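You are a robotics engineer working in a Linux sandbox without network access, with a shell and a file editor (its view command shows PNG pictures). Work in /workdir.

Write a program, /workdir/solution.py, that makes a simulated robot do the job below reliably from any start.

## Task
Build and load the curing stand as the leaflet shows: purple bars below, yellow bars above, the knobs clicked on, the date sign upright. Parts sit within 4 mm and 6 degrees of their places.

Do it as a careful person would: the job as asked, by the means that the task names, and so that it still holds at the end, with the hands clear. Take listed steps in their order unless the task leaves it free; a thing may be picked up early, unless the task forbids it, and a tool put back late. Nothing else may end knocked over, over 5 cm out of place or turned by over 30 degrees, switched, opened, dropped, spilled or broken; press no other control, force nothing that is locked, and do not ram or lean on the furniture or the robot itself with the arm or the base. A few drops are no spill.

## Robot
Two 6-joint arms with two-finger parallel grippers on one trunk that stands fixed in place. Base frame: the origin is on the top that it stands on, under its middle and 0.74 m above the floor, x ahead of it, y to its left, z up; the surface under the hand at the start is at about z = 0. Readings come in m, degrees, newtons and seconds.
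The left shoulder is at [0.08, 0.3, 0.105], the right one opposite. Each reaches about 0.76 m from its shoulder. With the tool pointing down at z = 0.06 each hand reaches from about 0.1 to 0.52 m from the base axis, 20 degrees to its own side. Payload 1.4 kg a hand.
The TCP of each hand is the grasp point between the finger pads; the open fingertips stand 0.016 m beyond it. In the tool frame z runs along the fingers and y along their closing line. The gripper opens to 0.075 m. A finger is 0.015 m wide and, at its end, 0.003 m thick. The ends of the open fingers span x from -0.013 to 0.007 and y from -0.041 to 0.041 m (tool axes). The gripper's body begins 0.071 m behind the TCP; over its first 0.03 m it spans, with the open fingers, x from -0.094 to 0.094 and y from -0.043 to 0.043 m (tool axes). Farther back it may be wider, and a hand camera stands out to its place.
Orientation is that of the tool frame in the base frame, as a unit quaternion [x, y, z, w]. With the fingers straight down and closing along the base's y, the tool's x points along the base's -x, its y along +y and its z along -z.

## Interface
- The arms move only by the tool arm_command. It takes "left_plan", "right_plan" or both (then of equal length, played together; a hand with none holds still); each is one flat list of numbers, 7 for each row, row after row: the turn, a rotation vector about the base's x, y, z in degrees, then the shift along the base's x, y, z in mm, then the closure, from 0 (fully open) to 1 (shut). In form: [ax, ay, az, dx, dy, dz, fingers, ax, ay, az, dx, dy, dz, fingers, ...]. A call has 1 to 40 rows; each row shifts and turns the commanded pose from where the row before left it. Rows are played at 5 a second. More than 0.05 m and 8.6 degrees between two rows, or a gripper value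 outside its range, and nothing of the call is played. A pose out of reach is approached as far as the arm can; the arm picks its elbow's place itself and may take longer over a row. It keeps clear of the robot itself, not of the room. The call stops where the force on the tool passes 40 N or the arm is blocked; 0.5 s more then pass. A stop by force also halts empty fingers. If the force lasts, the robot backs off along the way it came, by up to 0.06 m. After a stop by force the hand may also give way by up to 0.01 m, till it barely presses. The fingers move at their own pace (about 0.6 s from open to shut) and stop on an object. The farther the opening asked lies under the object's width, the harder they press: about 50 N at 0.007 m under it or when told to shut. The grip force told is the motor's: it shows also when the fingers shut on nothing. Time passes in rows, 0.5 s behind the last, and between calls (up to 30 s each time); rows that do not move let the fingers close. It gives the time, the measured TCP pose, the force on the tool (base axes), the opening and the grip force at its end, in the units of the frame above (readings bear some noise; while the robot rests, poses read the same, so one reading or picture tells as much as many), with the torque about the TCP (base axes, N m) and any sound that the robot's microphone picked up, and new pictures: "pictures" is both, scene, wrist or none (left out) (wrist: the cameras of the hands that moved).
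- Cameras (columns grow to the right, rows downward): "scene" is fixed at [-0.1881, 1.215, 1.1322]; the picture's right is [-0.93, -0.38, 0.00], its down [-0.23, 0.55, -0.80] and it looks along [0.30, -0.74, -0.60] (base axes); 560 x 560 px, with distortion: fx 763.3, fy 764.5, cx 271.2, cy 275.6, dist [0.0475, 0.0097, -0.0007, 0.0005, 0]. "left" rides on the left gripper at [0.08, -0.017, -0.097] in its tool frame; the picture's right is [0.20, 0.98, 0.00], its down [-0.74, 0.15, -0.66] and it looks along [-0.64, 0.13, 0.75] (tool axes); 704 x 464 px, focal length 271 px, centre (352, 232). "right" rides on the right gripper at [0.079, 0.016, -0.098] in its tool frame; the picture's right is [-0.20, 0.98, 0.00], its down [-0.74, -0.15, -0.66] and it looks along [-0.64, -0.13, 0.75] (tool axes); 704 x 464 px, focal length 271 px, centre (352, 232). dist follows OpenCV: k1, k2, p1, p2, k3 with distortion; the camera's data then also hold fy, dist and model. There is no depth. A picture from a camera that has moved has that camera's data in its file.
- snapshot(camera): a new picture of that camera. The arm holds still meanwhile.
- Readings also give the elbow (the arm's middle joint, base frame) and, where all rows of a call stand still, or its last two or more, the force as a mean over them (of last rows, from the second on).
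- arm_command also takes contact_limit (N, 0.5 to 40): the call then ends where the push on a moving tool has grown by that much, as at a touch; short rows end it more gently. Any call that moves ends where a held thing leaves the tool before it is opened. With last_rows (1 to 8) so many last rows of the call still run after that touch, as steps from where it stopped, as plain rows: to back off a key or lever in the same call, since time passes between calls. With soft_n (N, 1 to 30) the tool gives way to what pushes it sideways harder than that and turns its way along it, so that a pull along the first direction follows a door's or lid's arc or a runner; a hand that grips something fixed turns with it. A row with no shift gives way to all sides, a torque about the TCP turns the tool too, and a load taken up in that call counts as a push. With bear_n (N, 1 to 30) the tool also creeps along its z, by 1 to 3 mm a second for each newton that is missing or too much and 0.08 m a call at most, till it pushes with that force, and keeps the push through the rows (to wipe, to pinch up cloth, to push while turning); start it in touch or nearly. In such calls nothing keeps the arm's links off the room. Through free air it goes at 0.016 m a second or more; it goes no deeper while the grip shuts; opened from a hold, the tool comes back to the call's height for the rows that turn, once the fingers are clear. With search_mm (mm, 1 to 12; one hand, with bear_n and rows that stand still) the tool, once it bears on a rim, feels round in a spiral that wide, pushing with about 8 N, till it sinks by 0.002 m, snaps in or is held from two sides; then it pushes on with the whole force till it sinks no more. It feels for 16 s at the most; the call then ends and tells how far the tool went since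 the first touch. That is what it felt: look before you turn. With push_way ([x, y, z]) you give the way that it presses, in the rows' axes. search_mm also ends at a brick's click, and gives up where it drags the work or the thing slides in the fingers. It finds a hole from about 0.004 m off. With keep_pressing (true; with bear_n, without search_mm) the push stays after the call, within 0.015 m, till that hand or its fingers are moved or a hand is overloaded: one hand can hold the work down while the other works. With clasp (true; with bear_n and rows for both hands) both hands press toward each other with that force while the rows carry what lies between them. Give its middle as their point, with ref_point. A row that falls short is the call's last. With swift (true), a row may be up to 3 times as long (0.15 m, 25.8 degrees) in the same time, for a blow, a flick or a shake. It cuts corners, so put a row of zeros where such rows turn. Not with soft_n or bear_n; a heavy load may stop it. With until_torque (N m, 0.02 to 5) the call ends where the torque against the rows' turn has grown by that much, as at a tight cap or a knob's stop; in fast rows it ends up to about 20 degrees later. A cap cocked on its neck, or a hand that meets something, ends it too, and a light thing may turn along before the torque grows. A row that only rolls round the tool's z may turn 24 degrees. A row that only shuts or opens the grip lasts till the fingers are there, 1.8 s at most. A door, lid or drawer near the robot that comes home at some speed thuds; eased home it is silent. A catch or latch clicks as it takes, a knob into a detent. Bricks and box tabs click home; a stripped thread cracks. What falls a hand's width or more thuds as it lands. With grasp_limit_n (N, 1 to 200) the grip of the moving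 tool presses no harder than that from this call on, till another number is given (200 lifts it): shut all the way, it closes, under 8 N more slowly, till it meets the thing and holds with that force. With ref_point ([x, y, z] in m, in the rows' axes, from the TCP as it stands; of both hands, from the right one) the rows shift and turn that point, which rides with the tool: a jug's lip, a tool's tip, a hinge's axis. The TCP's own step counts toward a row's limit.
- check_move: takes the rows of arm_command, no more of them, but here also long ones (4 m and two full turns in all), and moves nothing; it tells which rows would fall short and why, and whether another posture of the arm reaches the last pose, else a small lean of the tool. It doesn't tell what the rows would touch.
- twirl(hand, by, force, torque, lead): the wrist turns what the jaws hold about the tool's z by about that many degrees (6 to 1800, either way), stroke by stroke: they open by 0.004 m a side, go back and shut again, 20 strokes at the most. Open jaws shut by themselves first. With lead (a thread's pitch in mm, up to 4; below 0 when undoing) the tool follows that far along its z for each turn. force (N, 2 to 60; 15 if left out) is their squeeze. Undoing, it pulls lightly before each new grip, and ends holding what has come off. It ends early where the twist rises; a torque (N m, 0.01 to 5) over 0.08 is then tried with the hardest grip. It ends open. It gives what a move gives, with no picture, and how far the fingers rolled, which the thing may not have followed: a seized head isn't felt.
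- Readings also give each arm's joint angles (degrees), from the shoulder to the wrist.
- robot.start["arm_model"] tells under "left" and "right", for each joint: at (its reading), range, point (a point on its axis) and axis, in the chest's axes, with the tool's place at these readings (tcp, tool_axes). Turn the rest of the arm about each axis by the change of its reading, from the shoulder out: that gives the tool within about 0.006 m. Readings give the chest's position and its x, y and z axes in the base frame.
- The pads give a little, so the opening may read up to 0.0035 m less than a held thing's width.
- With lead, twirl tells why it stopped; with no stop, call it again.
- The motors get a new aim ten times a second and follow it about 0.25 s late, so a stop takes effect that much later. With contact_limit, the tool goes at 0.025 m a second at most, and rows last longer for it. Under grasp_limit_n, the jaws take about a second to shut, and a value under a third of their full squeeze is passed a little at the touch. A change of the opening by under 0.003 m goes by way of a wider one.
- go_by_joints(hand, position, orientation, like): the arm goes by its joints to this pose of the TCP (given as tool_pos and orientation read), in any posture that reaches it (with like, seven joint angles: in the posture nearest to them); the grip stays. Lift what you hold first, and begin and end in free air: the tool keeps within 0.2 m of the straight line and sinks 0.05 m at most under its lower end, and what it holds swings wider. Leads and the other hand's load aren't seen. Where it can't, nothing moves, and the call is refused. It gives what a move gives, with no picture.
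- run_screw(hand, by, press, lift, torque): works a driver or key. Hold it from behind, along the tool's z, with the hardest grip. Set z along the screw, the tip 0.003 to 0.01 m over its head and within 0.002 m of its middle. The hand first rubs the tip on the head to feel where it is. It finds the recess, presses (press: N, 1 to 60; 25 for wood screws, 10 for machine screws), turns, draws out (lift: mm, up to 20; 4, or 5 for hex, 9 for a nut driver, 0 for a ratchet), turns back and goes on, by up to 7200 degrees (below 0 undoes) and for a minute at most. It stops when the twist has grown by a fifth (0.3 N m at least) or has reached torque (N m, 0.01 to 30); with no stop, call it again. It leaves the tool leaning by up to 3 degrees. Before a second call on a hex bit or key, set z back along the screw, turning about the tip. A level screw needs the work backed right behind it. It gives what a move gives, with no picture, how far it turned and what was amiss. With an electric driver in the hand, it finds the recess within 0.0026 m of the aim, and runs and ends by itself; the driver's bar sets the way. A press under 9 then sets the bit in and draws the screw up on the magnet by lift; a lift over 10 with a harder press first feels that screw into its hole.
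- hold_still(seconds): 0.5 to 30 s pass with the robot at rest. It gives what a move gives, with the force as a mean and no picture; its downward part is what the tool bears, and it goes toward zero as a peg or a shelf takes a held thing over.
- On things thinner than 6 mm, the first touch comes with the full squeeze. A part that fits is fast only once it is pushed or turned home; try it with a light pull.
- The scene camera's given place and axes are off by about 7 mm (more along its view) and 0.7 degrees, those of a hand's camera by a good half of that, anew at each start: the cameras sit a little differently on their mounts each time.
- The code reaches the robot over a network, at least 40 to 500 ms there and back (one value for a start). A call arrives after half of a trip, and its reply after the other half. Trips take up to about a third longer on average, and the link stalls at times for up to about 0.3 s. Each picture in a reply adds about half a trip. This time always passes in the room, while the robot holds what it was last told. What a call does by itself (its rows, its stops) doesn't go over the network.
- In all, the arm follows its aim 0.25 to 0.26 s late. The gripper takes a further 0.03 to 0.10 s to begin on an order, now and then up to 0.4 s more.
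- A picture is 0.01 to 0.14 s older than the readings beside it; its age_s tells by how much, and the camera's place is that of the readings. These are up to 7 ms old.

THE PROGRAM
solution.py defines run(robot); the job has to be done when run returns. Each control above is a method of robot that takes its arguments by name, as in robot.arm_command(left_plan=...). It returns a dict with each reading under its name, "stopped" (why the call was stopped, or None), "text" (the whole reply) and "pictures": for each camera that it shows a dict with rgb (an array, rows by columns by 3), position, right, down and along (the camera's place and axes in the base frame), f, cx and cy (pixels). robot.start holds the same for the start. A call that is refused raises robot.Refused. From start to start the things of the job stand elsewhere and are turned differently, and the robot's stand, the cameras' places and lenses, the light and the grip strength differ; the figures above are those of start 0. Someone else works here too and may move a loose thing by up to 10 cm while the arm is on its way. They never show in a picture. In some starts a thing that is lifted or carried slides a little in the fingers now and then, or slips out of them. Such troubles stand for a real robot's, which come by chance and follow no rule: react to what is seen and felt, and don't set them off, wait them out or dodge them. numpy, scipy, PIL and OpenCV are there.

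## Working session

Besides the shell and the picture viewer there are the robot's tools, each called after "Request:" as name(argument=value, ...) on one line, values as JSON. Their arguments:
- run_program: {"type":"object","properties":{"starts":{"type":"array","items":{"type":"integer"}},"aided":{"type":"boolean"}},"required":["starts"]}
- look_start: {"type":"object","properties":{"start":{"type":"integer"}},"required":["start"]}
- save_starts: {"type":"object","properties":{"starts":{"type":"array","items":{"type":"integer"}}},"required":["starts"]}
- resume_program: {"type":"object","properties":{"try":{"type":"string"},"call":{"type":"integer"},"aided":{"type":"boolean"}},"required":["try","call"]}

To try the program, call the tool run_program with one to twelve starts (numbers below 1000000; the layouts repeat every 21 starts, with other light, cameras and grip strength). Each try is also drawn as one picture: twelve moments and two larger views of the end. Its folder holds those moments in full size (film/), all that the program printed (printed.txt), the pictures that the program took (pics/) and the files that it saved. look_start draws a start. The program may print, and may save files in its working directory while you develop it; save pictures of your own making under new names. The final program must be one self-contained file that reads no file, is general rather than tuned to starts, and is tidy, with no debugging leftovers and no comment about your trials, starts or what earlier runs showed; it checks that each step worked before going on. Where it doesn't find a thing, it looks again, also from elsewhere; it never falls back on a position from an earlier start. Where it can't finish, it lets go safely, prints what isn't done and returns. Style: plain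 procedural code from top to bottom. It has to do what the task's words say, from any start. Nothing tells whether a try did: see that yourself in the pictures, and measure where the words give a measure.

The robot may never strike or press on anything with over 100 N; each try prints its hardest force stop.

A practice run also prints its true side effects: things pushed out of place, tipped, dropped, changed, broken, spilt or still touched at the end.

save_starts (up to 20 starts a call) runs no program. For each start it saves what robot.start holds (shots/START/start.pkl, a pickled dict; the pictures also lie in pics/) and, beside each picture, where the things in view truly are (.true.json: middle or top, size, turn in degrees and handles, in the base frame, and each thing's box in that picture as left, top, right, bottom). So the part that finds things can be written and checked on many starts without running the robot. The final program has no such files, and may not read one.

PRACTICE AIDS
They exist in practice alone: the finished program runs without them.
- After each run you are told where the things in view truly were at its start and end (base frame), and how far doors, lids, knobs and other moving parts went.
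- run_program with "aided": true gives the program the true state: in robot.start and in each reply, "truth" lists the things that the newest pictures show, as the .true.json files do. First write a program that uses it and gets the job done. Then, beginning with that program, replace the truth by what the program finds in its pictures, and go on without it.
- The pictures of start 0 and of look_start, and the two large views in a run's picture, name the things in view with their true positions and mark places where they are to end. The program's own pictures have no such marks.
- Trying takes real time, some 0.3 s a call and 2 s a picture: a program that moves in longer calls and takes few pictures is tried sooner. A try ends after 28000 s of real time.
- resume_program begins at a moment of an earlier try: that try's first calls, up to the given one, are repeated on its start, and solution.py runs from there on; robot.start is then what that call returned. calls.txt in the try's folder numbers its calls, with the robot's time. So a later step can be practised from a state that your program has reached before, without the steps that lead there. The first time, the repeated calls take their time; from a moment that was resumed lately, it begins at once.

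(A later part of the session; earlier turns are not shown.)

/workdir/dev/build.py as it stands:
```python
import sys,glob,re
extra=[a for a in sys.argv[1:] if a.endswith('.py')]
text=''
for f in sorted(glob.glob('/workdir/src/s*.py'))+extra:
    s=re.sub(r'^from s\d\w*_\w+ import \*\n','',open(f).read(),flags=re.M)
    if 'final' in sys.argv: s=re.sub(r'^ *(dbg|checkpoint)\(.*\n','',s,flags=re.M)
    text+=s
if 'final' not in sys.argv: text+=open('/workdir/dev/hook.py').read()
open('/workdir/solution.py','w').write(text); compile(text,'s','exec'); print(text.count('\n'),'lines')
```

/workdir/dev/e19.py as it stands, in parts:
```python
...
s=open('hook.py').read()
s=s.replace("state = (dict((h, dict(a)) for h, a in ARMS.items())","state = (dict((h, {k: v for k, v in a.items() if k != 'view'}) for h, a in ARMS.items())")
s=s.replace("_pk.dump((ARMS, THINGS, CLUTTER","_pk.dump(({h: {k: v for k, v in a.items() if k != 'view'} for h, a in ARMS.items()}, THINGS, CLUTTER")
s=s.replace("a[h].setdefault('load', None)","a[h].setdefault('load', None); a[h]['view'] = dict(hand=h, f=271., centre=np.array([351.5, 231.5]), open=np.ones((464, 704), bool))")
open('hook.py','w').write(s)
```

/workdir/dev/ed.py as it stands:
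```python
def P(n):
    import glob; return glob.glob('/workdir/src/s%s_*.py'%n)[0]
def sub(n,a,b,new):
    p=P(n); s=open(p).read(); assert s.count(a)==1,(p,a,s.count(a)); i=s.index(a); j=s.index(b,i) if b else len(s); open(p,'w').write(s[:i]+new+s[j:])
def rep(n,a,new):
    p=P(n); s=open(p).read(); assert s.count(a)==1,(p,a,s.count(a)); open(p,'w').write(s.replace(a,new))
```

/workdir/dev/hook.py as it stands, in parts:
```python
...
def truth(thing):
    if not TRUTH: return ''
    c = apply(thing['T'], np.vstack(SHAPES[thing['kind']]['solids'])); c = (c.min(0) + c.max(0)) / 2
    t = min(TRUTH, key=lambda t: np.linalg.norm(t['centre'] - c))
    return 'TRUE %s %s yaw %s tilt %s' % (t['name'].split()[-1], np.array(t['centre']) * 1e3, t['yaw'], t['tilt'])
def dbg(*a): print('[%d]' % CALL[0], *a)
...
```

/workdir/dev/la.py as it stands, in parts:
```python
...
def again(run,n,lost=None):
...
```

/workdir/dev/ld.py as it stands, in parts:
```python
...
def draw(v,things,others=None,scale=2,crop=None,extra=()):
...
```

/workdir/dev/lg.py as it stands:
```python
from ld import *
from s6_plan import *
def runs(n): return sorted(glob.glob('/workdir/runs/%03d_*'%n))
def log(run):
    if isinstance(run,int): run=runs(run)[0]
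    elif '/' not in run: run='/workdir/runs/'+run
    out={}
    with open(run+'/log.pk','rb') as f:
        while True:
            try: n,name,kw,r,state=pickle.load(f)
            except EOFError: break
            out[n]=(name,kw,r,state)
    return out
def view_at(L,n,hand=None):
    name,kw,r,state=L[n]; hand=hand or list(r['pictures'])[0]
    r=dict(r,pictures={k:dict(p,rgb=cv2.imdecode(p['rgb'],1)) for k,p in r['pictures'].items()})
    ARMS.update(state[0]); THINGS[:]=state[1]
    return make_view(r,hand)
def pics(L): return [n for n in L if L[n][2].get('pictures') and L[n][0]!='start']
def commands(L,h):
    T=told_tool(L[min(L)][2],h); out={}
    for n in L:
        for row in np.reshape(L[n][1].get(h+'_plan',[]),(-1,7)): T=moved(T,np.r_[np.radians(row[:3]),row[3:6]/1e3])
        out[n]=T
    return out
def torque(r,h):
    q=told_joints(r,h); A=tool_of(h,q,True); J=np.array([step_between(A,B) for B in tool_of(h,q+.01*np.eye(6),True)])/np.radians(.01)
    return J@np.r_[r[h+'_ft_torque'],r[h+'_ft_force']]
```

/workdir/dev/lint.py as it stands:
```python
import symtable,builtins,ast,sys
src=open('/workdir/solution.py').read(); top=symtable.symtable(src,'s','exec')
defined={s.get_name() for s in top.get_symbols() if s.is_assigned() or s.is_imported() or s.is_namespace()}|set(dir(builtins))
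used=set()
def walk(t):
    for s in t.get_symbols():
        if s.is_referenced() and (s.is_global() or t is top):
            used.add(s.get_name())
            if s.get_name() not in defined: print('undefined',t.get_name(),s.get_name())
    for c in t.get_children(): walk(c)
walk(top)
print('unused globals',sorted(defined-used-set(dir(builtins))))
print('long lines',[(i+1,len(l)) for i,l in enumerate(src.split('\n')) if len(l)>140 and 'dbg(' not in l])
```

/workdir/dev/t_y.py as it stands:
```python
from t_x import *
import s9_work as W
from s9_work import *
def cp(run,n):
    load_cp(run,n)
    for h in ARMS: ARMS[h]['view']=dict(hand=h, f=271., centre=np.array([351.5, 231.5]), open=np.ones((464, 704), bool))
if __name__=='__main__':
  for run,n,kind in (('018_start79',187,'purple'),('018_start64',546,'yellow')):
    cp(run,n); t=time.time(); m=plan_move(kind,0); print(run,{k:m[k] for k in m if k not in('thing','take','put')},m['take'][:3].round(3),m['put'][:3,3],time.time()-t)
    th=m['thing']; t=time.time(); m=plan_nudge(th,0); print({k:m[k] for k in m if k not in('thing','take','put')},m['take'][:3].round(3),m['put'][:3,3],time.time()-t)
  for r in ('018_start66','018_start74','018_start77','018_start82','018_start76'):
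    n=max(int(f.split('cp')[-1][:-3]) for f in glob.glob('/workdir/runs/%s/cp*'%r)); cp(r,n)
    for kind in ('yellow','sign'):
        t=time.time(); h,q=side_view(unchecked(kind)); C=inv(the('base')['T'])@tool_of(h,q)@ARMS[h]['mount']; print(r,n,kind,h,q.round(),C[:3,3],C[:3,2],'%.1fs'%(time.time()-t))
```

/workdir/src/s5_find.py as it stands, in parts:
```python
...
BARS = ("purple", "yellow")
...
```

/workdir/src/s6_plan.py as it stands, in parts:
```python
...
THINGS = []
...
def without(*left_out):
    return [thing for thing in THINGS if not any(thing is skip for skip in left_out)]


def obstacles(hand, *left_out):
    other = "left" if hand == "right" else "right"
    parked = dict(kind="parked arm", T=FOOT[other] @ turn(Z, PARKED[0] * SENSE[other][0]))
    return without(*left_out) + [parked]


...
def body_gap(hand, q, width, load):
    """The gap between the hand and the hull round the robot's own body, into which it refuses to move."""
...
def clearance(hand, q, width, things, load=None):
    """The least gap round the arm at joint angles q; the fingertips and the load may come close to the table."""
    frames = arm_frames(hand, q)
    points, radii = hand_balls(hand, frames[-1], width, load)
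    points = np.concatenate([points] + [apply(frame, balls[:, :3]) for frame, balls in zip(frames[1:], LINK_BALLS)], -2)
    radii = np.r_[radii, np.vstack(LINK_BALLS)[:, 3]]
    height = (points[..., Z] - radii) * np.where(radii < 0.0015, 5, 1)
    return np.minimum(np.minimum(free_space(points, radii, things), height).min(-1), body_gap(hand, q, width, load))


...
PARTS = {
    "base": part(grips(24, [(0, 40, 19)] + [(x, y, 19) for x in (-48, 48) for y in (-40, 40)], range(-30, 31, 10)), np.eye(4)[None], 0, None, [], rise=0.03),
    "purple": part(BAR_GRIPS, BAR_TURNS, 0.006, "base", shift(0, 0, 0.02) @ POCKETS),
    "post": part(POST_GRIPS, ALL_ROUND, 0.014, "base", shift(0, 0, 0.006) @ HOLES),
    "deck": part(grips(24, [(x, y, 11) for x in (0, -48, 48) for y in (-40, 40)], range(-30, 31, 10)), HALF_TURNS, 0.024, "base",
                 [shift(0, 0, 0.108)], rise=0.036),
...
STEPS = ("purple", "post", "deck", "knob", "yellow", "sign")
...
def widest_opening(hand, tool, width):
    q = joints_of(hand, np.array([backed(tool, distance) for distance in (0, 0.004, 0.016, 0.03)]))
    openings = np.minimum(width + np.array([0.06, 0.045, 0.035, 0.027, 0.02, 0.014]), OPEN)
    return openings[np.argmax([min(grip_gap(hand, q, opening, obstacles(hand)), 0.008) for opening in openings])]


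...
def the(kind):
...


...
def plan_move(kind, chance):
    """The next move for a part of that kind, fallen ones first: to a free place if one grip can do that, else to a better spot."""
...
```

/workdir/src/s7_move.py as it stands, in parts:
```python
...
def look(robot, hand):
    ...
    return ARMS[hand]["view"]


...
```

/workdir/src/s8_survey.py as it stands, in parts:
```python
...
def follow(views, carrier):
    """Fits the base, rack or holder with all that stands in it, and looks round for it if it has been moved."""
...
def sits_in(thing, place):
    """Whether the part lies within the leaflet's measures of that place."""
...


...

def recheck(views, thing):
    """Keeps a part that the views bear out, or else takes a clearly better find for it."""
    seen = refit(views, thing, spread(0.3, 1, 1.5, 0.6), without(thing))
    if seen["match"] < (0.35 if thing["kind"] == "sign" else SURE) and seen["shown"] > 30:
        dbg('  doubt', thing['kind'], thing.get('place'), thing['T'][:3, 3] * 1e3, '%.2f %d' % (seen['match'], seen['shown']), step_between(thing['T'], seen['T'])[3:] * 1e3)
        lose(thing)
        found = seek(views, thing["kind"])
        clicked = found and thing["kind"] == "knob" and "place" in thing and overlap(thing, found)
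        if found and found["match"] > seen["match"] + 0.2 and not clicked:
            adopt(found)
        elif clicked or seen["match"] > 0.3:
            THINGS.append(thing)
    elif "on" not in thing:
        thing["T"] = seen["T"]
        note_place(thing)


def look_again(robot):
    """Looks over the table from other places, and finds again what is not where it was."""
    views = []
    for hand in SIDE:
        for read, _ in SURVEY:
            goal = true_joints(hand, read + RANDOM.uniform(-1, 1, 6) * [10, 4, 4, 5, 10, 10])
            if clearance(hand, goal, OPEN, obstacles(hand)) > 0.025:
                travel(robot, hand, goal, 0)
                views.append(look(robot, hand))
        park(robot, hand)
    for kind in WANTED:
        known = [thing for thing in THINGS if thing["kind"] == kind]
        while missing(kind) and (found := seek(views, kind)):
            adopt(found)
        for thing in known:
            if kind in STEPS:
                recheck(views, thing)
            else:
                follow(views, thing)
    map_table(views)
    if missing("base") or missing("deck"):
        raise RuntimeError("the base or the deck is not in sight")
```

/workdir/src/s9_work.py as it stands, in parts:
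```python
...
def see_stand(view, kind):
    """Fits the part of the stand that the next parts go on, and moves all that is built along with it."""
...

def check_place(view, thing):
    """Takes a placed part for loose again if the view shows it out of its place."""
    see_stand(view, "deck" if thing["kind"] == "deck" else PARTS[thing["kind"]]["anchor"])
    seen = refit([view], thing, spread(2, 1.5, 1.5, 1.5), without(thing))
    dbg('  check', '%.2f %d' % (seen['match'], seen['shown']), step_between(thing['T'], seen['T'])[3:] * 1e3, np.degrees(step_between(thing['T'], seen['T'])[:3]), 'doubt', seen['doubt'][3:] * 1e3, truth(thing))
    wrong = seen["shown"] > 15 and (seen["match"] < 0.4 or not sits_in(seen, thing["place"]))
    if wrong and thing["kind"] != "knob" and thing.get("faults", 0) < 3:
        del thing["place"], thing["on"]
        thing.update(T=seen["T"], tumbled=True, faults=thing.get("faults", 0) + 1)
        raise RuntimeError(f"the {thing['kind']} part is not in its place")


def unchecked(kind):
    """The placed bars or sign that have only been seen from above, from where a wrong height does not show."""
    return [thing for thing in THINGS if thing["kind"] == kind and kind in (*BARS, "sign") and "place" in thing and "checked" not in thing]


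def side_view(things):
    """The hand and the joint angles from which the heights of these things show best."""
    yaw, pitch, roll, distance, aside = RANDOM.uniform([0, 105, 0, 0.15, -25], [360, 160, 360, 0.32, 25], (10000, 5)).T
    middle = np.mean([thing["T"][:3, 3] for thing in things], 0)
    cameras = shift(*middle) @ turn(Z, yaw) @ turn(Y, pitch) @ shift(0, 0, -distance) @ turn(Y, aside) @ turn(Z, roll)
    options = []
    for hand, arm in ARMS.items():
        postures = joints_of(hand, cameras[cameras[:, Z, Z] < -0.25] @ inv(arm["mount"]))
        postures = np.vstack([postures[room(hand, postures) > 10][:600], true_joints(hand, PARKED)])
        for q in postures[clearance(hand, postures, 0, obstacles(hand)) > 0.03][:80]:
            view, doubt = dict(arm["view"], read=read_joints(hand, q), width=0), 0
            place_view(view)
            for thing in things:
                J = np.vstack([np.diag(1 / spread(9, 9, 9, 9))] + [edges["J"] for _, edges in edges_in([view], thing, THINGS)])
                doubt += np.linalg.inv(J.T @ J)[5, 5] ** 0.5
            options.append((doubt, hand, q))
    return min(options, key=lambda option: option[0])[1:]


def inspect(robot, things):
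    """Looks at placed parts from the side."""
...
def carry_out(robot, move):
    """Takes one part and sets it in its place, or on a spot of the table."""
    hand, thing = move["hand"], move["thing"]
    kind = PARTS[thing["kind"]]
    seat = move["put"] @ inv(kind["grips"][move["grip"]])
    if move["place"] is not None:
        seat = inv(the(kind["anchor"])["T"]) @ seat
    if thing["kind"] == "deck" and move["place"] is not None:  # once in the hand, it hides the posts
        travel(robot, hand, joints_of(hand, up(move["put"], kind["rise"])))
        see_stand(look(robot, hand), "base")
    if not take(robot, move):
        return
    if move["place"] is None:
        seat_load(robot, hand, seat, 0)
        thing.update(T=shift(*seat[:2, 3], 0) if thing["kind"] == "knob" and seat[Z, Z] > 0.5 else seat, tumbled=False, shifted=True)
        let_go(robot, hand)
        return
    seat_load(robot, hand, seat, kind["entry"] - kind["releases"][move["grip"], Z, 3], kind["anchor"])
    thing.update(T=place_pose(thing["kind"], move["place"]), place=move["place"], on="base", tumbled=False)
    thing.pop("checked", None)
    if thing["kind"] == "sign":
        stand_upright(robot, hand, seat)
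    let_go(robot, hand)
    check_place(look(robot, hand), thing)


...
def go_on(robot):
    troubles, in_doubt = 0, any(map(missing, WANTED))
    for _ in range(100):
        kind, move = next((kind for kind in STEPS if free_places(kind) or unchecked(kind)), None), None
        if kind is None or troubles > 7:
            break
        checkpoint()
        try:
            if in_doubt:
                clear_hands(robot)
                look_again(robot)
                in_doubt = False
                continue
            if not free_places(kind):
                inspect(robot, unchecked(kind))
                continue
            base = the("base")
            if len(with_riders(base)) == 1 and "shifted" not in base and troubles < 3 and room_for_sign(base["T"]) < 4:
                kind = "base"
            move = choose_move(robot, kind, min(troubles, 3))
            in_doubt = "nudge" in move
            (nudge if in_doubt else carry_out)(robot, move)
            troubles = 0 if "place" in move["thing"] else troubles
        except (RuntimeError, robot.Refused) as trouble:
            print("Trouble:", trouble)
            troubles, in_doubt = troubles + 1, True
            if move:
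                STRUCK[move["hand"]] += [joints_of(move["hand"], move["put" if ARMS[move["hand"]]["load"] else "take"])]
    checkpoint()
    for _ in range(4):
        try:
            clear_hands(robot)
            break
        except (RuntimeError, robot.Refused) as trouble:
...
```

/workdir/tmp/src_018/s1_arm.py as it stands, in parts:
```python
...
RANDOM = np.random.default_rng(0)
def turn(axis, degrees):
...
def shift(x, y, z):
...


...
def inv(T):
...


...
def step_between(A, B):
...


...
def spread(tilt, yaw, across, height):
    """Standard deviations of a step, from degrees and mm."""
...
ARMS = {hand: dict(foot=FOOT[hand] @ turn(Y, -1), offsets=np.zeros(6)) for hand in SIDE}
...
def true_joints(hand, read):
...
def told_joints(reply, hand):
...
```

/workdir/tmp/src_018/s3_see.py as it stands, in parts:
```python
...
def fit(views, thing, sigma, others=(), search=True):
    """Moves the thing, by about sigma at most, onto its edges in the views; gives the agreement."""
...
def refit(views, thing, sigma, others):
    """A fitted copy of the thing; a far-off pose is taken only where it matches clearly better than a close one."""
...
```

```bash
cd /workdir/dev; export OMP_NUM_THREADS=1 OPENBLAS_NUM_THREADS=1; cat > t_w.py <<'E'
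from lg import *
import s9_work as W
from s9_work import *
W.dbg=lambda *a:None; W.truth=lambda t:''
L=log('020_start74'); v=view_at(L,808); see_stand(v,'base')
for t in THINGS:
    if t['kind'] in (*BARS,'sign'):
        n=dict(t); fit([v],n,spread(.3,.7,.7,.5),without(t)); w=refit([v],t,spread(2,1.5,1.5,1.5),without(t))
        print(t['kind'],'nominal %.2f %d'%(n['match'],n['shown']),step_between(t['T'],n['T'])[3:]*1e3,'wide %.2f %d'%(w['match'],w['shown']),step_between(t['T'],w['T'])[3:]*1e3,np.degrees(step_between(t['T'],w['T'])[:3]))
a=draw(v,[t for t in THINGS if t['kind'] in (*BARS,'sign')],others=THINGS,scale=2)
L=log('019_start79'); v=view_at(L,268)
for n in (272,273): print(L[n][2]['left_tool_pos'],L[n][2]['left_ft_force'],L[n][2]['left_joint angles'],L[n][2]['text'][:150])
q=true_joints('left',told_joints(L[272][2],'left')); ld=ARMS['left']['load']; print('body',body_gap('left',q,.059,ld),clearance('left',q,.059,obstacles('left',*[t for t in THINGS if 'taken' in t and 'place' not in t]),None))
cv2.imwrite('../tmp/m.png',np.hstack([a,cv2.resize(draw(v,[],scale=1),None,fx=1,fy=2)[:,:500]]))
E
python t_w.py; ls ../runs/019_start79/film
```

```text
purple nominal 0.75 9 [-1.39 -0.99 -0.04] wide 0.80 8 [-2.09 -1.29 -0.12] [ 0.7  -0.88 -0.81]
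purple nominal 0.87 50 [-2.37 -1.16  0.1 ] wide 0.90 50 [-2.51 -1.34  0.17] [ 1.19 -0.44 -0.44]
purple nominal 0.57 20 [-0.79 -0.03  0.35] wide 0.61 20 [-1.41 -0.15  0.63] [0.52 0.58 0.1 ]
purple nominal 0.91 67 [-2.82 -1.03 -0.18] wide 0.87 67 [-3.08 -1.38 -0.25] [ 0.94 -0.99  0.12]
yellow nominal 0.95 35 [-0.99 -0.31 -0.11] wide 0.95 36 [-1.05 -0.32  0.14] [ 1.83 -0.11  0.05]
yellow nominal 0.89 38 [ 0.58  0.37 -0.25] wide 0.95 38 [ 0.56  0.46 -0.57] [ 0.91 -0.32  0.47]
yellow nominal 0.73 41 [-0.24  0.07 -0.21] wide 0.81 41 [-0.5   0.14 -0.75] [-0.03 -0.74  0.98]
sign nominal 0.00 0 [0. 0. 0.] wide 0.00 0 [0. 0. 0.] [0. 0. 0.]
yellow nominal 0.90 19 [-0.33 -0.09 -0.48] wide 0.90 19 [-0.21 -0.1  -0.38] [ 0.78  0.19 -0.15]
[0.2605, 0.3309, 0.0579] [-2.9, 0.8, 4.7] [-59.4, 10.6, 0.0, 145.6, 53.7, 34.2, 50.8] t: 994.0
left_tool_pos: [0.2605, 0.3309, 0.0579]
left_orientation: [0.769, -0.39, 0.468, 0.193]
left_ft_force: [-2.9, 0.8, 4.7]
left_ft_torque: [0.7, 
[0.2613, 0.3329, 0.059] [-7.3, 0.7, 14.3] [-60.0, 11.3, 0.0, 145.6, 53.8, 33.1, 50.1] t: 999.0
left_tool_pos: [0.2613, 0.3329, 0.059]
left_orientation: [0.767, -0.383, 0.477, 0.192]
left_ft_force: [-7.3, 0.7, 14.3]
left_ft_torque: [1.59
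body 0.05502697995716374 0.008569073309309543
00_0s.png
01_26s.png
02_81s.png
03_116s.png
04_151s.png
05_246s.png
06_320s.png
07_444s.png
08_560s.png
09_701s.png
10_973s.png
11_1044s.png
```

View /workdir/tmp/m.png

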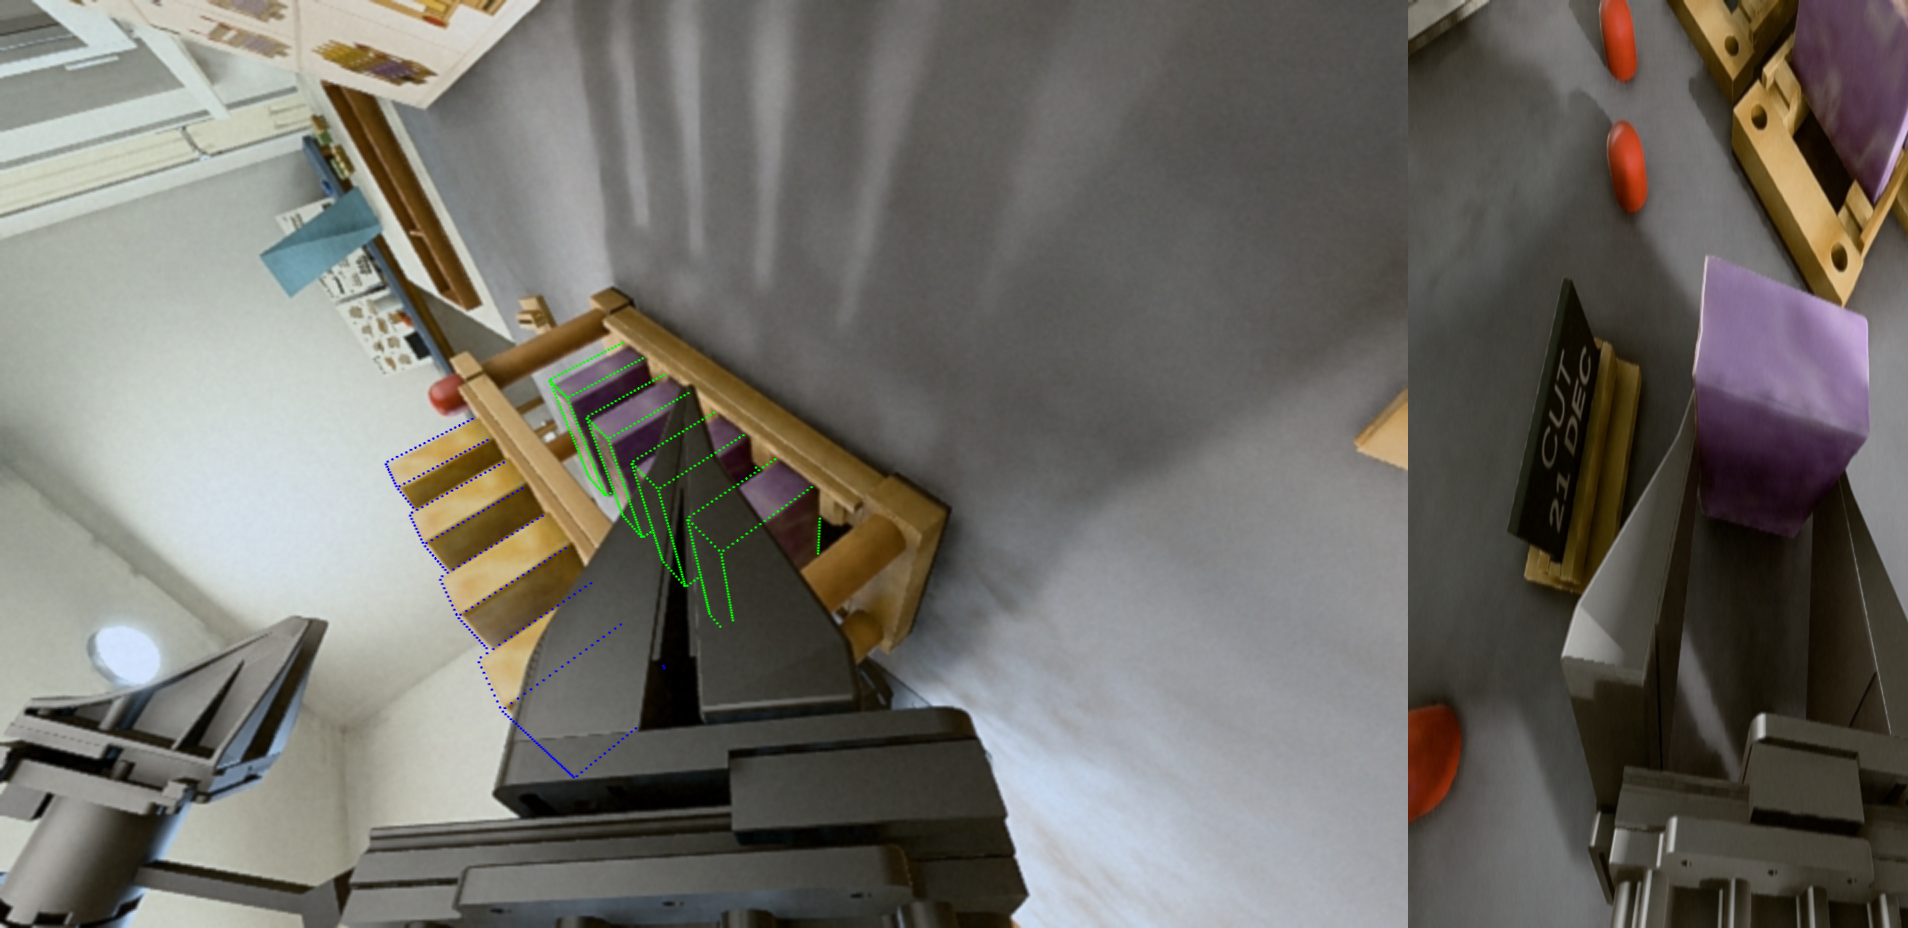

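```bash
cd /workdir/dev; cat > e21.py <<'E'
from ed import *
sub(9,'def check_place(','def side_view(','''def check_place(view, thing):
    """Looks whether a placed part sits well. One that two views in a row show out of its place counts as loose again."""
    see_stand(view, "deck" if thing["kind"] == "deck" else PARTS[thing["kind"]]["anchor"])
    seen = refit([view], thing, spread(2, 1.5, 1.5, 1.5), without(thing))
    match = fit([view], dict(thing), spread(0.3, 0.7, 0.7, 0.5), without(thing))
    dbg('  check', thing['kind'], '%.2f vs %.2f %d' % (match, seen['match'], seen['shown']), step_between(thing['T'], seen['T'])[3:] * 1e3, np.degrees(step_between(thing['T'], seen['T'])[:3]), 'doubt', seen['doubt'][3:] * 1e3, truth(thing))
    wrong = max(match, seen["match"]) < 0.35 or (seen["match"] > match + 0.12 and not sits_in(seen, thing["place"]))
    wrong = wrong and seen["shown"] > 15 and thing.get("faults", 0) < 2
    if wrong and thing["suspect"]:
        del thing["place"], thing["on"]
        thing.update(T=seen["T"], tumbled=True, faults=thing.get("faults", 0) + 1)
        raise RuntimeError(f"the {thing['kind']} part is not in its place")
    thing.update(suspect=wrong, due=wrong)


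def due(kind):
    """The placed parts of that kind that are still to be looked at from the side."""
    return [thing for thing in THINGS if thing["kind"] == kind and "place" in thing and thing.get("due")]


''')
sub(9,'    yaw, pitch, roll, distance, aside','    options = []','''    yaw, pitch, roll, distance, above = RANDOM.uniform([0, 105, 0, 0.15, 10], [360, 160, 360, 0.32, 30], (10000, 5)).T
    middle = np.mean([thing["T"][:3, 3] for thing in things], 0)
    cameras = shift(*middle) @ turn(Z, yaw) @ turn(Y, pitch) @ shift(0, 0, -distance) @ turn(Z, roll) @ turn(X, -above)
''')
rep(9,'''        check_place(view, thing)
        thing["checked"] = True
''','''        check_place(view, thing)
''')
rep(9,'''on="base", tumbled=False)
    thing.pop("checked", None)
''','''on="base", tumbled=False, suspect=False)
''')
rep(9,'''    check_place(look(robot, hand), thing)
''','''    if thing["kind"] != "knob":  # its click has told enough
        thing["due"] = True
        check_place(look(robot, hand), thing)
        thing["due"] |= thing["kind"] in (*BARS, "sign")  # their height does not show from above
''')
rep(9,'or unchecked(kind)), None)','or due(kind)), None)')
rep(9,'inspect(robot, unchecked(kind))','inspect(robot, due(kind))')
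rep(8,'''def recheck(views, thing):
''','''def built_in(thing):
    """Whether the part is placed and a later step has begun."""
    later = STEPS[STEPS.index(thing["kind"]) + 1:]
    return "place" in thing and any("place" in other and other["kind"] in later for other in THINGS)


def recheck(views, thing):
''')
rep(8,'''            if kind in STEPS:
                recheck(views, thing)
            else:
                follow(views, thing)
''','''            if kind not in STEPS:
                follow(views, thing)
            elif not built_in(thing):
                recheck(views, thing)
''')
rep(6,'''    height = (points[..., Z] - radii) * np.where(radii < 0.0015, 5, 1)
''','''    height = (points[..., Z] - radii) * np.where(radii < 0.0015, 5, 1) - 0.008 * (radii > 0.01)
''')
rep(9,'troubles, in_doubt = troubles + 1, True','troubles, in_doubt = troubles + (1 if move else 2), True')
E
python e21.py; sed -i 's/unchecked(kind)/[t for t in THINGS if t["kind"]==kind]/' t_y.py; cat >> t_y.py <<'E'
  for r,n,T in (('018_start74',802,shift(.008,0,.007)@turn(Y,-15)),('018_start66',721,shift(.01,0,.012)),('018_start82',643,shift(.0,0,.0)@turn(X,6)),('018_start76',569,shift(.005,0,.006)@turn(Y,-12)),('018_start77',663,shift(-.005,0,.006)@turn(Y,12))):
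    cp(r,n); s=the('sign'); del s['place'],s['on']; s.update(T=s['T']@T,tumbled=True)
    try: m=plan_move('sign',0); print(r,m['hand'],m['grip'],m['place'],m['rating'],widest_opening(m['hand'],m['take'],.004),(inv(s['T'])@m['take'])[:3,2])
    except RuntimeError as e: print(r,e)
E
export OMP_NUM_THREADS=1 OPENBLAS_NUM_THREADS=1; python build.py; python lint.py; python t_y.py | tail -15; (python t_j.py 0 > ../tmp/j0.txt & python t_j.py 1 > ../tmp/j1.txt; wait); cat ../tmp/j0.txt ../tmp/j1.txt | cut -c1-220
```

```text
1923 lines
unused globals ['_os']
long lines [(675, 144), (931, 157), (1290, 141), (1327, 141), (1672, 145), (1889, 155), (1909, 233), (1912, 156), (1914, 208), (1915, 157)]
018_start66 721 yellow left [ 56. -32. 112.  58.  88.  34.] [-0.09 -0.14  0.27] [ 0.29  0.92 -0.26] 1.6s
018_start66 721 sign left [141.  -9. 132.  73. 132. -63.] [-0.07 -0.16  0.25] [ 0.19  0.01 -0.98] 0.5s
018_start74 802 yellow left [  5. -40. 112.  76. 105. -21.] [ 0.06 -0.14  0.26] [-0.24  0.93 -0.28] 0.6s
018_start74 802 sign left [-45. -22.  90.  73.  91.   2.] [ 0.01 -0.09  0.31] [-0.91  0.37 -0.18] 0.4s
018_start77 663 yellow right [ 41.  -6.  88.  68.  69. -64.] [ 0.17 -0.    0.27] [-0.96 -0.08 -0.25] 1.6s
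018_start77 663 sign right [ 81.  13. 103.  52. 107. -43.] [ 0.06 -0.12  0.17] [-0.73 -0.   -0.69] 0.6s
018_start82 643 yellow left [ 20. -17.  98.  75. 113.  23.] [ 0.05 -0.12  0.26] [-0.34  0.9  -0.27] 1.1s
018_start82 643 sign left [ 74. -10. 126.  78. 116. -26.] [ 0.03 -0.16  0.22] [ 0.36  0.29 -0.89] 0.5s
018_start76 569 yellow left [ 62.   1.  87.  57.  95. -41.] [0.14 0.06 0.27] [-0.93 -0.21 -0.31] 1.6s
018_start76 569 sign left [14. 40. 77. 74. 46. 93.] [ 0.09 -0.15  0.22] [ 0.02  0.33 -0.94] 0.5s
018_start74 no hand can move a sign part
018_start66 no hand can move a sign part
018_start82 left 35 0 10.887456322383123 0.031 [-0.17  0.15 -0.97]
018_start76 no hand can move a sign part
018_start77 no hand can move a sign part
006_start2 [0.32 0.18] 17s deck l5:15.3; sign l4:15.1
007_start22 [ 0.32 -0.12] 51s deck r8:15.5; yellow r19:9.6 relay[ 0.11 -0.19]19 relay[ 0.14 -0.2 ]7 relay[ 0.13 -0.19]15; sign l5:14.6
007_start25 [0.32 0.2 ] 19s deck l2:15.0; sign l4:14.3
007_start29 [0.31 0.18] 17s deck l2:15.5; sign l5:14.9
6 [ 0.31 -0.13] 16s deck r12:15.6; sign l5:14.6
9 [ 0.33 -0.21] 15s deck r10:15.1; yellow relay[ 0.62 -0.39]7 relay[ 0.63 -0.37]6; sign l37:13.5
12 [ 0.3  -0.23] 14s deck r10:15.1; sign r4:13.9
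14 [ 0.32 -0.  ] 17s deck r6:15.0; yellow l25:10.7; sign l4:15.0
16 [0.32 0.09] 17s deck l13:15.3; yellow l5:10.2; sign l4:15.0
18 [0.28 0.12] 16s purple l67:10.7; deck l5:15.6; sign l4:15.0
007_start21 [ 0.25 -0.06] 18s purple r21:8.6; deck r6:15.2; sign l38:11.4
007_start24 [0.18 0.03] 41s deck l4:15.5; yellow relay[ 0.59 -0.13]14; sign l5:14.0
007_start26 [ 0.31 -0.12] 17s deck r8:15.5; sign l5:14.5
007_start32 [0.23 0.33] 52s deck l4:14.8; knob relay[0.39 0.78]15; yellow relay[0.58 0.14]13; sign X[0.28 0.71]
7 [ 0.33 -0.08] 16s deck r6:15.3; sign l5:14.8
10 [0.29 0.18] 17s deck l2:15.2; sign l4:15.1
13 [ 0.3  -0.03] 15s deck r12:15.6; sign l16:12.9
15 [ 0.29 -0.21] 14s deck r9:15.1; yellow r4:10.4; sign r36:14.1
17 [0.31 0.18] 15s deck l5:15.5; sign l4:15.0
19 [0.31 0.28] 16s deck l3:15.1; yellow l72:9.5; sign l5:14.8
```

```bash
cd /workdir/dev; export OMP_NUM_THREADS=1 OPENBLAS_NUM_THREADS=1; python build.py; python lint.py; wc -l ../src/*; cat resume.txt 2>/dev/null; ls /workdir; cat hook.py
```

```text
1923 lines
unused globals ['_os']
long lines [(675, 144), (931, 157), (1290, 141), (1327, 141), (1672, 145), (1889, 155), (1909, 233), (1912, 156), (1914, 208), (1915, 157)]
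  161 ../src/s1_arm.py
  112 ../src/s2_shapes.py
  230 ../src/s3_see.py
  121 ../src/s4_cal.py
  150 ../src/s5_find.py
  361 ../src/s6_plan.py
  166 ../src/s7_move.py
  196 ../src/s8_survey.py
  386 ../src/s9_work.py
 1883 total
018_start79 187 100
018_start77 663 130
018_start74 802 130
dev
pics
runs
shots
solution.py
src
start0
tmp


# ======== development only
import pickle as _pk, time as _tm, os as _os, traceback as _tb
np.set_printoptions(precision=2, suppress=True, linewidth=200)
class _Logged:
    def __init__(s, robot, n=0):
        s._r, s.n, s.start, s.Refused = robot, n, robot.start, robot.Refused
        s.f = open('log.pk', 'wb'); s._put('start', {}, robot.start)
    def _put(s, name, kw, r):
        q = dict(r)
        if q.get('pictures'):
            q['pictures'] = {k: dict(p, rgb=cv2.imencode('.png', np.asarray(p['rgb']))[1]) for k, p in q['pictures'].items()}
        state = (dict((h, {k: v for k, v in a.items() if k != 'view'}) for h, a in ARMS.items()), [dict(t) for t in THINGS]) if q.get('pictures') else None
        _pk.dump((s.n, name, kw, q, state), s.f); s.f.flush()
    def __getattr__(s, name):
        def call(**kw):
            if s.n > CAP[0]: raise KeyError('call cap')
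            try: r = getattr(s._r, name)(**kw)
            except s.Refused as e: print('REFUSED', name, e); raise
            s.n += 1; s._put(name, kw, r); CALL[0] = s.n
            if r.get('truth'): TRUTH[:] = r['truth']
            if r.get('heard') and r['heard'] != 'snap': print('  [%d] heard: %s' % (s.n, r['heard']))
            if r.get('stopped'): print('  [%d] stopped: %s' % (s.n, r['stopped']))
            return r
        return call
CAP = [1150]; CALL = [0]; TRUTH = []
def truth(thing):
    if not TRUTH: return ''
    c = apply(thing['T'], np.vstack(SHAPES[thing['kind']]['solids'])); c = (c.min(0) + c.max(0)) / 2
    t = min(TRUTH, key=lambda t: np.linalg.norm(t['centre'] - c))
    return 'TRUE %s %s yaw %s tilt %s' % (t['name'].split()[-1], np.array(t['centre']) * 1e3, t['yaw'], t['tilt'])
def dbg(*a): print('[%d]' % CALL[0], *a)
def checkpoint(): _pk.dump(({h: {k: v for k, v in a.items() if k != 'view'} for h, a in ARMS.items()}, THINGS, CLUTTER.astype(np.float32), CALIBRATION, LITTER.astype(np.float32), STRUCK, LAST_SEEN), open('cp%03d.pk' % CALL[0], 'wb'))
def restore(robot):
    def when(run_, n): return float([l for l in open('/workdir/runs/%s/calls.txt' % run_) if l.split()[0] == n][0].split()[1])
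    run_, n, cap = min((l.split() for l in open('/workdir/dev/resume.txt')), key=lambda l: abs(when(*l[:2]) - robot.start['t'])); CAP[0] = int(n) + int(cap)
    a, t, c, cal, lit, st, ls = _pk.load(open('/workdir/runs/%s/cp%03d.pk' % (run_, int(n)), 'rb'))
    for h in a: a[h].setdefault('aim', joints_of(h, a[h]['command'], True)); a[h].setdefault('load', None); a[h]['view'] = dict(hand=h, f=271., centre=np.array([351.5, 231.5]), open=np.ones((464, 704), bool))
    ARMS.update(a); THINGS[:] = t; CLUTTER[:] = c; CALIBRATION[:] = cal; LITTER[:] = lit; STRUCK.update(st); LAST_SEEN.update(ls); robot.n = CALL[0] = int(n)
_run = run
def run(robot):
    t0 = _tm.time(); robot = _Logged(robot)
    try:
        if robot.start['t'] > 1: restore(robot); go_on(robot)
        else: _run(robot)
    except Exception: print(_tb.format_exc())
    print(' ' * 2400 + 'real %.0f s, cpu %.0f s' % (_tm.time() - t0, _tm.process_time()))
```

```bash
cd /workdir; cp -r src tmp/src_021; cp solution.py tmp/solution_021.py
```

```text
(no output)
```

Request:
run_program(starts=[84,85,87,88,95,98,100,101,103,104], aided=false)

```text
start 84: the program ran to its end; ended at 2094 s after 627 calls; force stops 0; side effects: none; picture: runs/021_start84/film.png
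truly, at the start (base frame, m): curing stand base middle [0.237, -0.069, 0.013], turned -12.0 degrees; slatted deck middle [0.455, -0.07, 0.009], turned -90.0 degrees; corner post middle [0.391, -0.279, 0.069], turned -70.0 degrees; corner post middle [0.396, -0.328, 0.069], turned -84.0 degrees; corner post middle [0.402, -0.378, 0.069], turned -84.0 degrees; corner post middle [0.407, -0.428, 0.069], turned -84.0 degrees; new lavender soap bar middle [0.306, 0.077, 0.03], turned 24.0 degrees; new lavender soap bar middle [0.093, 0.132, 0.03], turned 101.0 degrees; new lavender soap bar middle [0.265, 0.245, 0.03], turned -32.0 degrees; new lavender soap bar middle [0.162, 0.252, 0.03], turned -36.0 degrees; new calendula soap bar middle [0.293, -0.301, 0.03], turned 157.0 degrees; new calendula soap bar middle [0.158, -0.37, 0.03], turned 98.0 degrees; new calendula soap bar middle [0.523, -0.405, 0.03], turned -85.0 degrees; new calendula soap bar middle [0.275, -0.446, 0.03], turned -142.0 degrees; date sign middle [0.479, 0.241, 0.031], turned -79.0 degrees; post knob middle [0.411, 0.258, 0.011], turned 144.0 degrees
truly, at the end (base frame, m): curing stand base middle [0.237, -0.069, 0.013], turned -12.0 degrees; slatted deck middle [0.24, -0.056, 0.117], turned 168.0 degrees; corner post middle [0.35, -0.121, 0.069], turned -45.0 degrees; corner post middle [0.368, -0.041, 0.069], turned -34.0 degrees; corner post middle [0.13, 0.01, 0.069], turned -1.0 degrees; new lavender soap bar middle [0.169, -0.04, 0.05], turned 77.0 degrees; new lavender soap bar middle [0.217, -0.051, 0.05], turned 78.0 degrees; new lavender soap bar middle [0.263, -0.06, 0.05], turned -102.0 degrees; new lavender soap bar middle [0.31, -0.071, 0.05], turned -102.0 degrees; new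 calendula soap bar middle [0.17, -0.041, 0.15], turned -102.0 degrees; new calendula soap bar middle [0.31, -0.072, 0.15], turned -102.0 degrees; new calendula soap bar middle [0.218, -0.05, 0.15], turned 78.0 degrees; new calendula soap bar middle [0.264, -0.061, 0.15], turned -102.0 degrees; date sign middle [0.225, -0.128, 0.031], turned -12.0 degrees; post knob middle [0.368, -0.041, 0.132], turned 97.0 degrees; post knob middle [0.13, 0.01, 0.132], turned 103.0 degrees
] [ 0.8  -0.13  0.19] doubt [0.18 0.58 0.23] 
The stand is built and loaded.
                                                                                                                                                                                                                                                                                                                                                                                                                                                                                                                                                                                                                                                                                                                                                                                                                                                                                                                                                                                                                                                                                                                                                                                                                                                                                                                                                                                                                                                                                                                                                                                                                                                                                                                                                                                                                                                                                                                   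                                                                                                                                                                                                                                                                                                                                                                                                                                                                                                                                                                             real 3370 s, cpu 150 s

start 85: the program ran to its end; ended at 3274 s after 847 calls; force stops 0; side effects: none; picture: runs/021_start85/film.png
truly, at the start (base frame, m): curing stand base middle [0.304, -0.123, 0.013], turned -93.0 degrees; slatted deck middle [0.455, -0.12, 0.009], turned -90.0 degrees; corner post middle [0.39, -0.352, 0.069], turned -92.0 degrees; corner post middle [0.388, -0.402, 0.069], turned -92.0 degrees; corner post middle [0.386, -0.452, 0.069], turned -92.0 degrees; corner post middle [0.385, -0.502, 0.069], turned -92.0 degrees; new lavender soap bar middle [0.102, 0.092, 0.03], turned 104.0 degrees; new lavender soap bar middle [0.24, 0.118, 0.03], turned -176.0 degrees; new lavender soap bar middle [0.4, 0.117, 0.03], turned 11.0 degrees; new lavender soap bar middle [0.371, 0.307, 0.03], turned 169.0 degrees; new calendula soap bar middle [0.18, -0.364, 0.03], turned -53.0 degrees; new calendula soap bar middle [0.11, -0.19, 0.03], turned 126.0 degrees; new calendula soap bar middle [0.593, -0.267, 0.03], turned -46.0 degrees; new calendula soap bar middle [0.121, -0.528, 0.03], turned 43.0 degrees; date sign middle [0.291, 0.196, 0.031], turned -83.0 degrees;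 post knob middle [0.18, -0.035, 0.011], turned -93.0 degrees
truly, at the end (base frame, m): curing stand base middle [0.303, -0.123, 0.013], turned -93.0 degrees; slatted deck middle [0.317, -0.123, 0.117], turned -93.0 degrees; corner post middle [0.283, 0.0, 0.069], turned -33.0 degrees; corner post middle [0.364, -0.003, 0.069], turned -31.0 degrees; corner post middle [0.271, -0.244, 0.069], turned -50.0 degrees; new lavender soap bar middle [0.316, -0.148, 0.05], turned -3.0 degrees; new lavender soap bar middle [0.315, -0.196, 0.05], turned 177.0 degrees; new lavender soap bar middle [0.318, -0.1, 0.05], turned -2.0 degrees; new lavender soap bar middle [0.32, -0.05, 0.05], turned 177.0 degrees; new calendula soap bar middle [0.317, -0.148, 0.15], turned -4.0 degrees; new calendula soap bar middle [0.119, -0.262, 0.03], turned 94.0 degrees; new calendula soap bar middle [0.319, -0.1, 0.15], turned -3.0 degrees; new calendula soap bar middle [0.312, -0.197, 0.15], turned 178.0 degrees; date sign middle [0.291, 0.196, 0.031], turned -83.0 degrees; post knob middle [0.282, 0.0, 0.132], turned -83.0 degrees; post knob middle [0.271, -0.244, 0.132], turned -145.0 degrees
0.  ]
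Trouble: no hand can move a yellow part
Not done: 1 x yellow, 1 x sign
                                                                                                                                                                                                                                                                                                                                                                                                                                                                                                                                                                                                                                                                                                                                                                                                                                                                                                                                                                                                                                                                                                                                                                                                                                                                                                                                                                                                                                                                                                                                                                                                                                                                                                                                                                                                                                                                                                                                                                                                                                                                                                                                                                                                                                                                                                                                                                                                                         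                                                                       real 4423 s, cpu 345 s

start 87: the program ran to its end; ended at 1359 s after 342 calls; force stops 0; side effects: none; picture: runs/021_start87/film.png
truly, at the start (base frame, m): curing stand base middle [0.169, 0.027, 0.013], turned -102.0 degrees; slatted deck middle [0.455, 0.03, 0.009], turned -90.0 degrees; corner post middle [0.394, -0.154, 0.069], turned -93.0 degrees; corner post middle [0.391, -0.204, 0.069], turned -93.0 degrees; corner post middle [0.388, -0.254, 0.069], turned -93.0 degrees; corner post middle [0.385, -0.304, 0.069], turned -93.0 degrees; new lavender soap bar middle [0.319, 0.217, 0.03], turned 8.0 degrees; new lavender soap bar middle [0.319, 0.293, 0.03], turned 50.0 degrees; new lavender soap bar middle [0.329, 0.09, 0.03], turned 109.0 degrees; new lavender soap bar middle [0.186, 0.366, 0.03], turned -10.0 degrees; new calendula soap bar middle [0.582, -0.138, 0.03], turned 150.0 degrees; new calendula soap bar middle [0.348, -0.065, 0.03], turned 72.0 degrees; new calendula soap bar middle [0.256, -0.238, 0.03], turned -27.0 degrees; new calendula soap bar middle [0.28, -0.159, 0.03], turned 4.0 degrees; date sign middle [0.317, 0.418, 0.031], turned -107.0 degrees; post knob middle [0.591, 0.004, 0.011], turned 113.0 degrees
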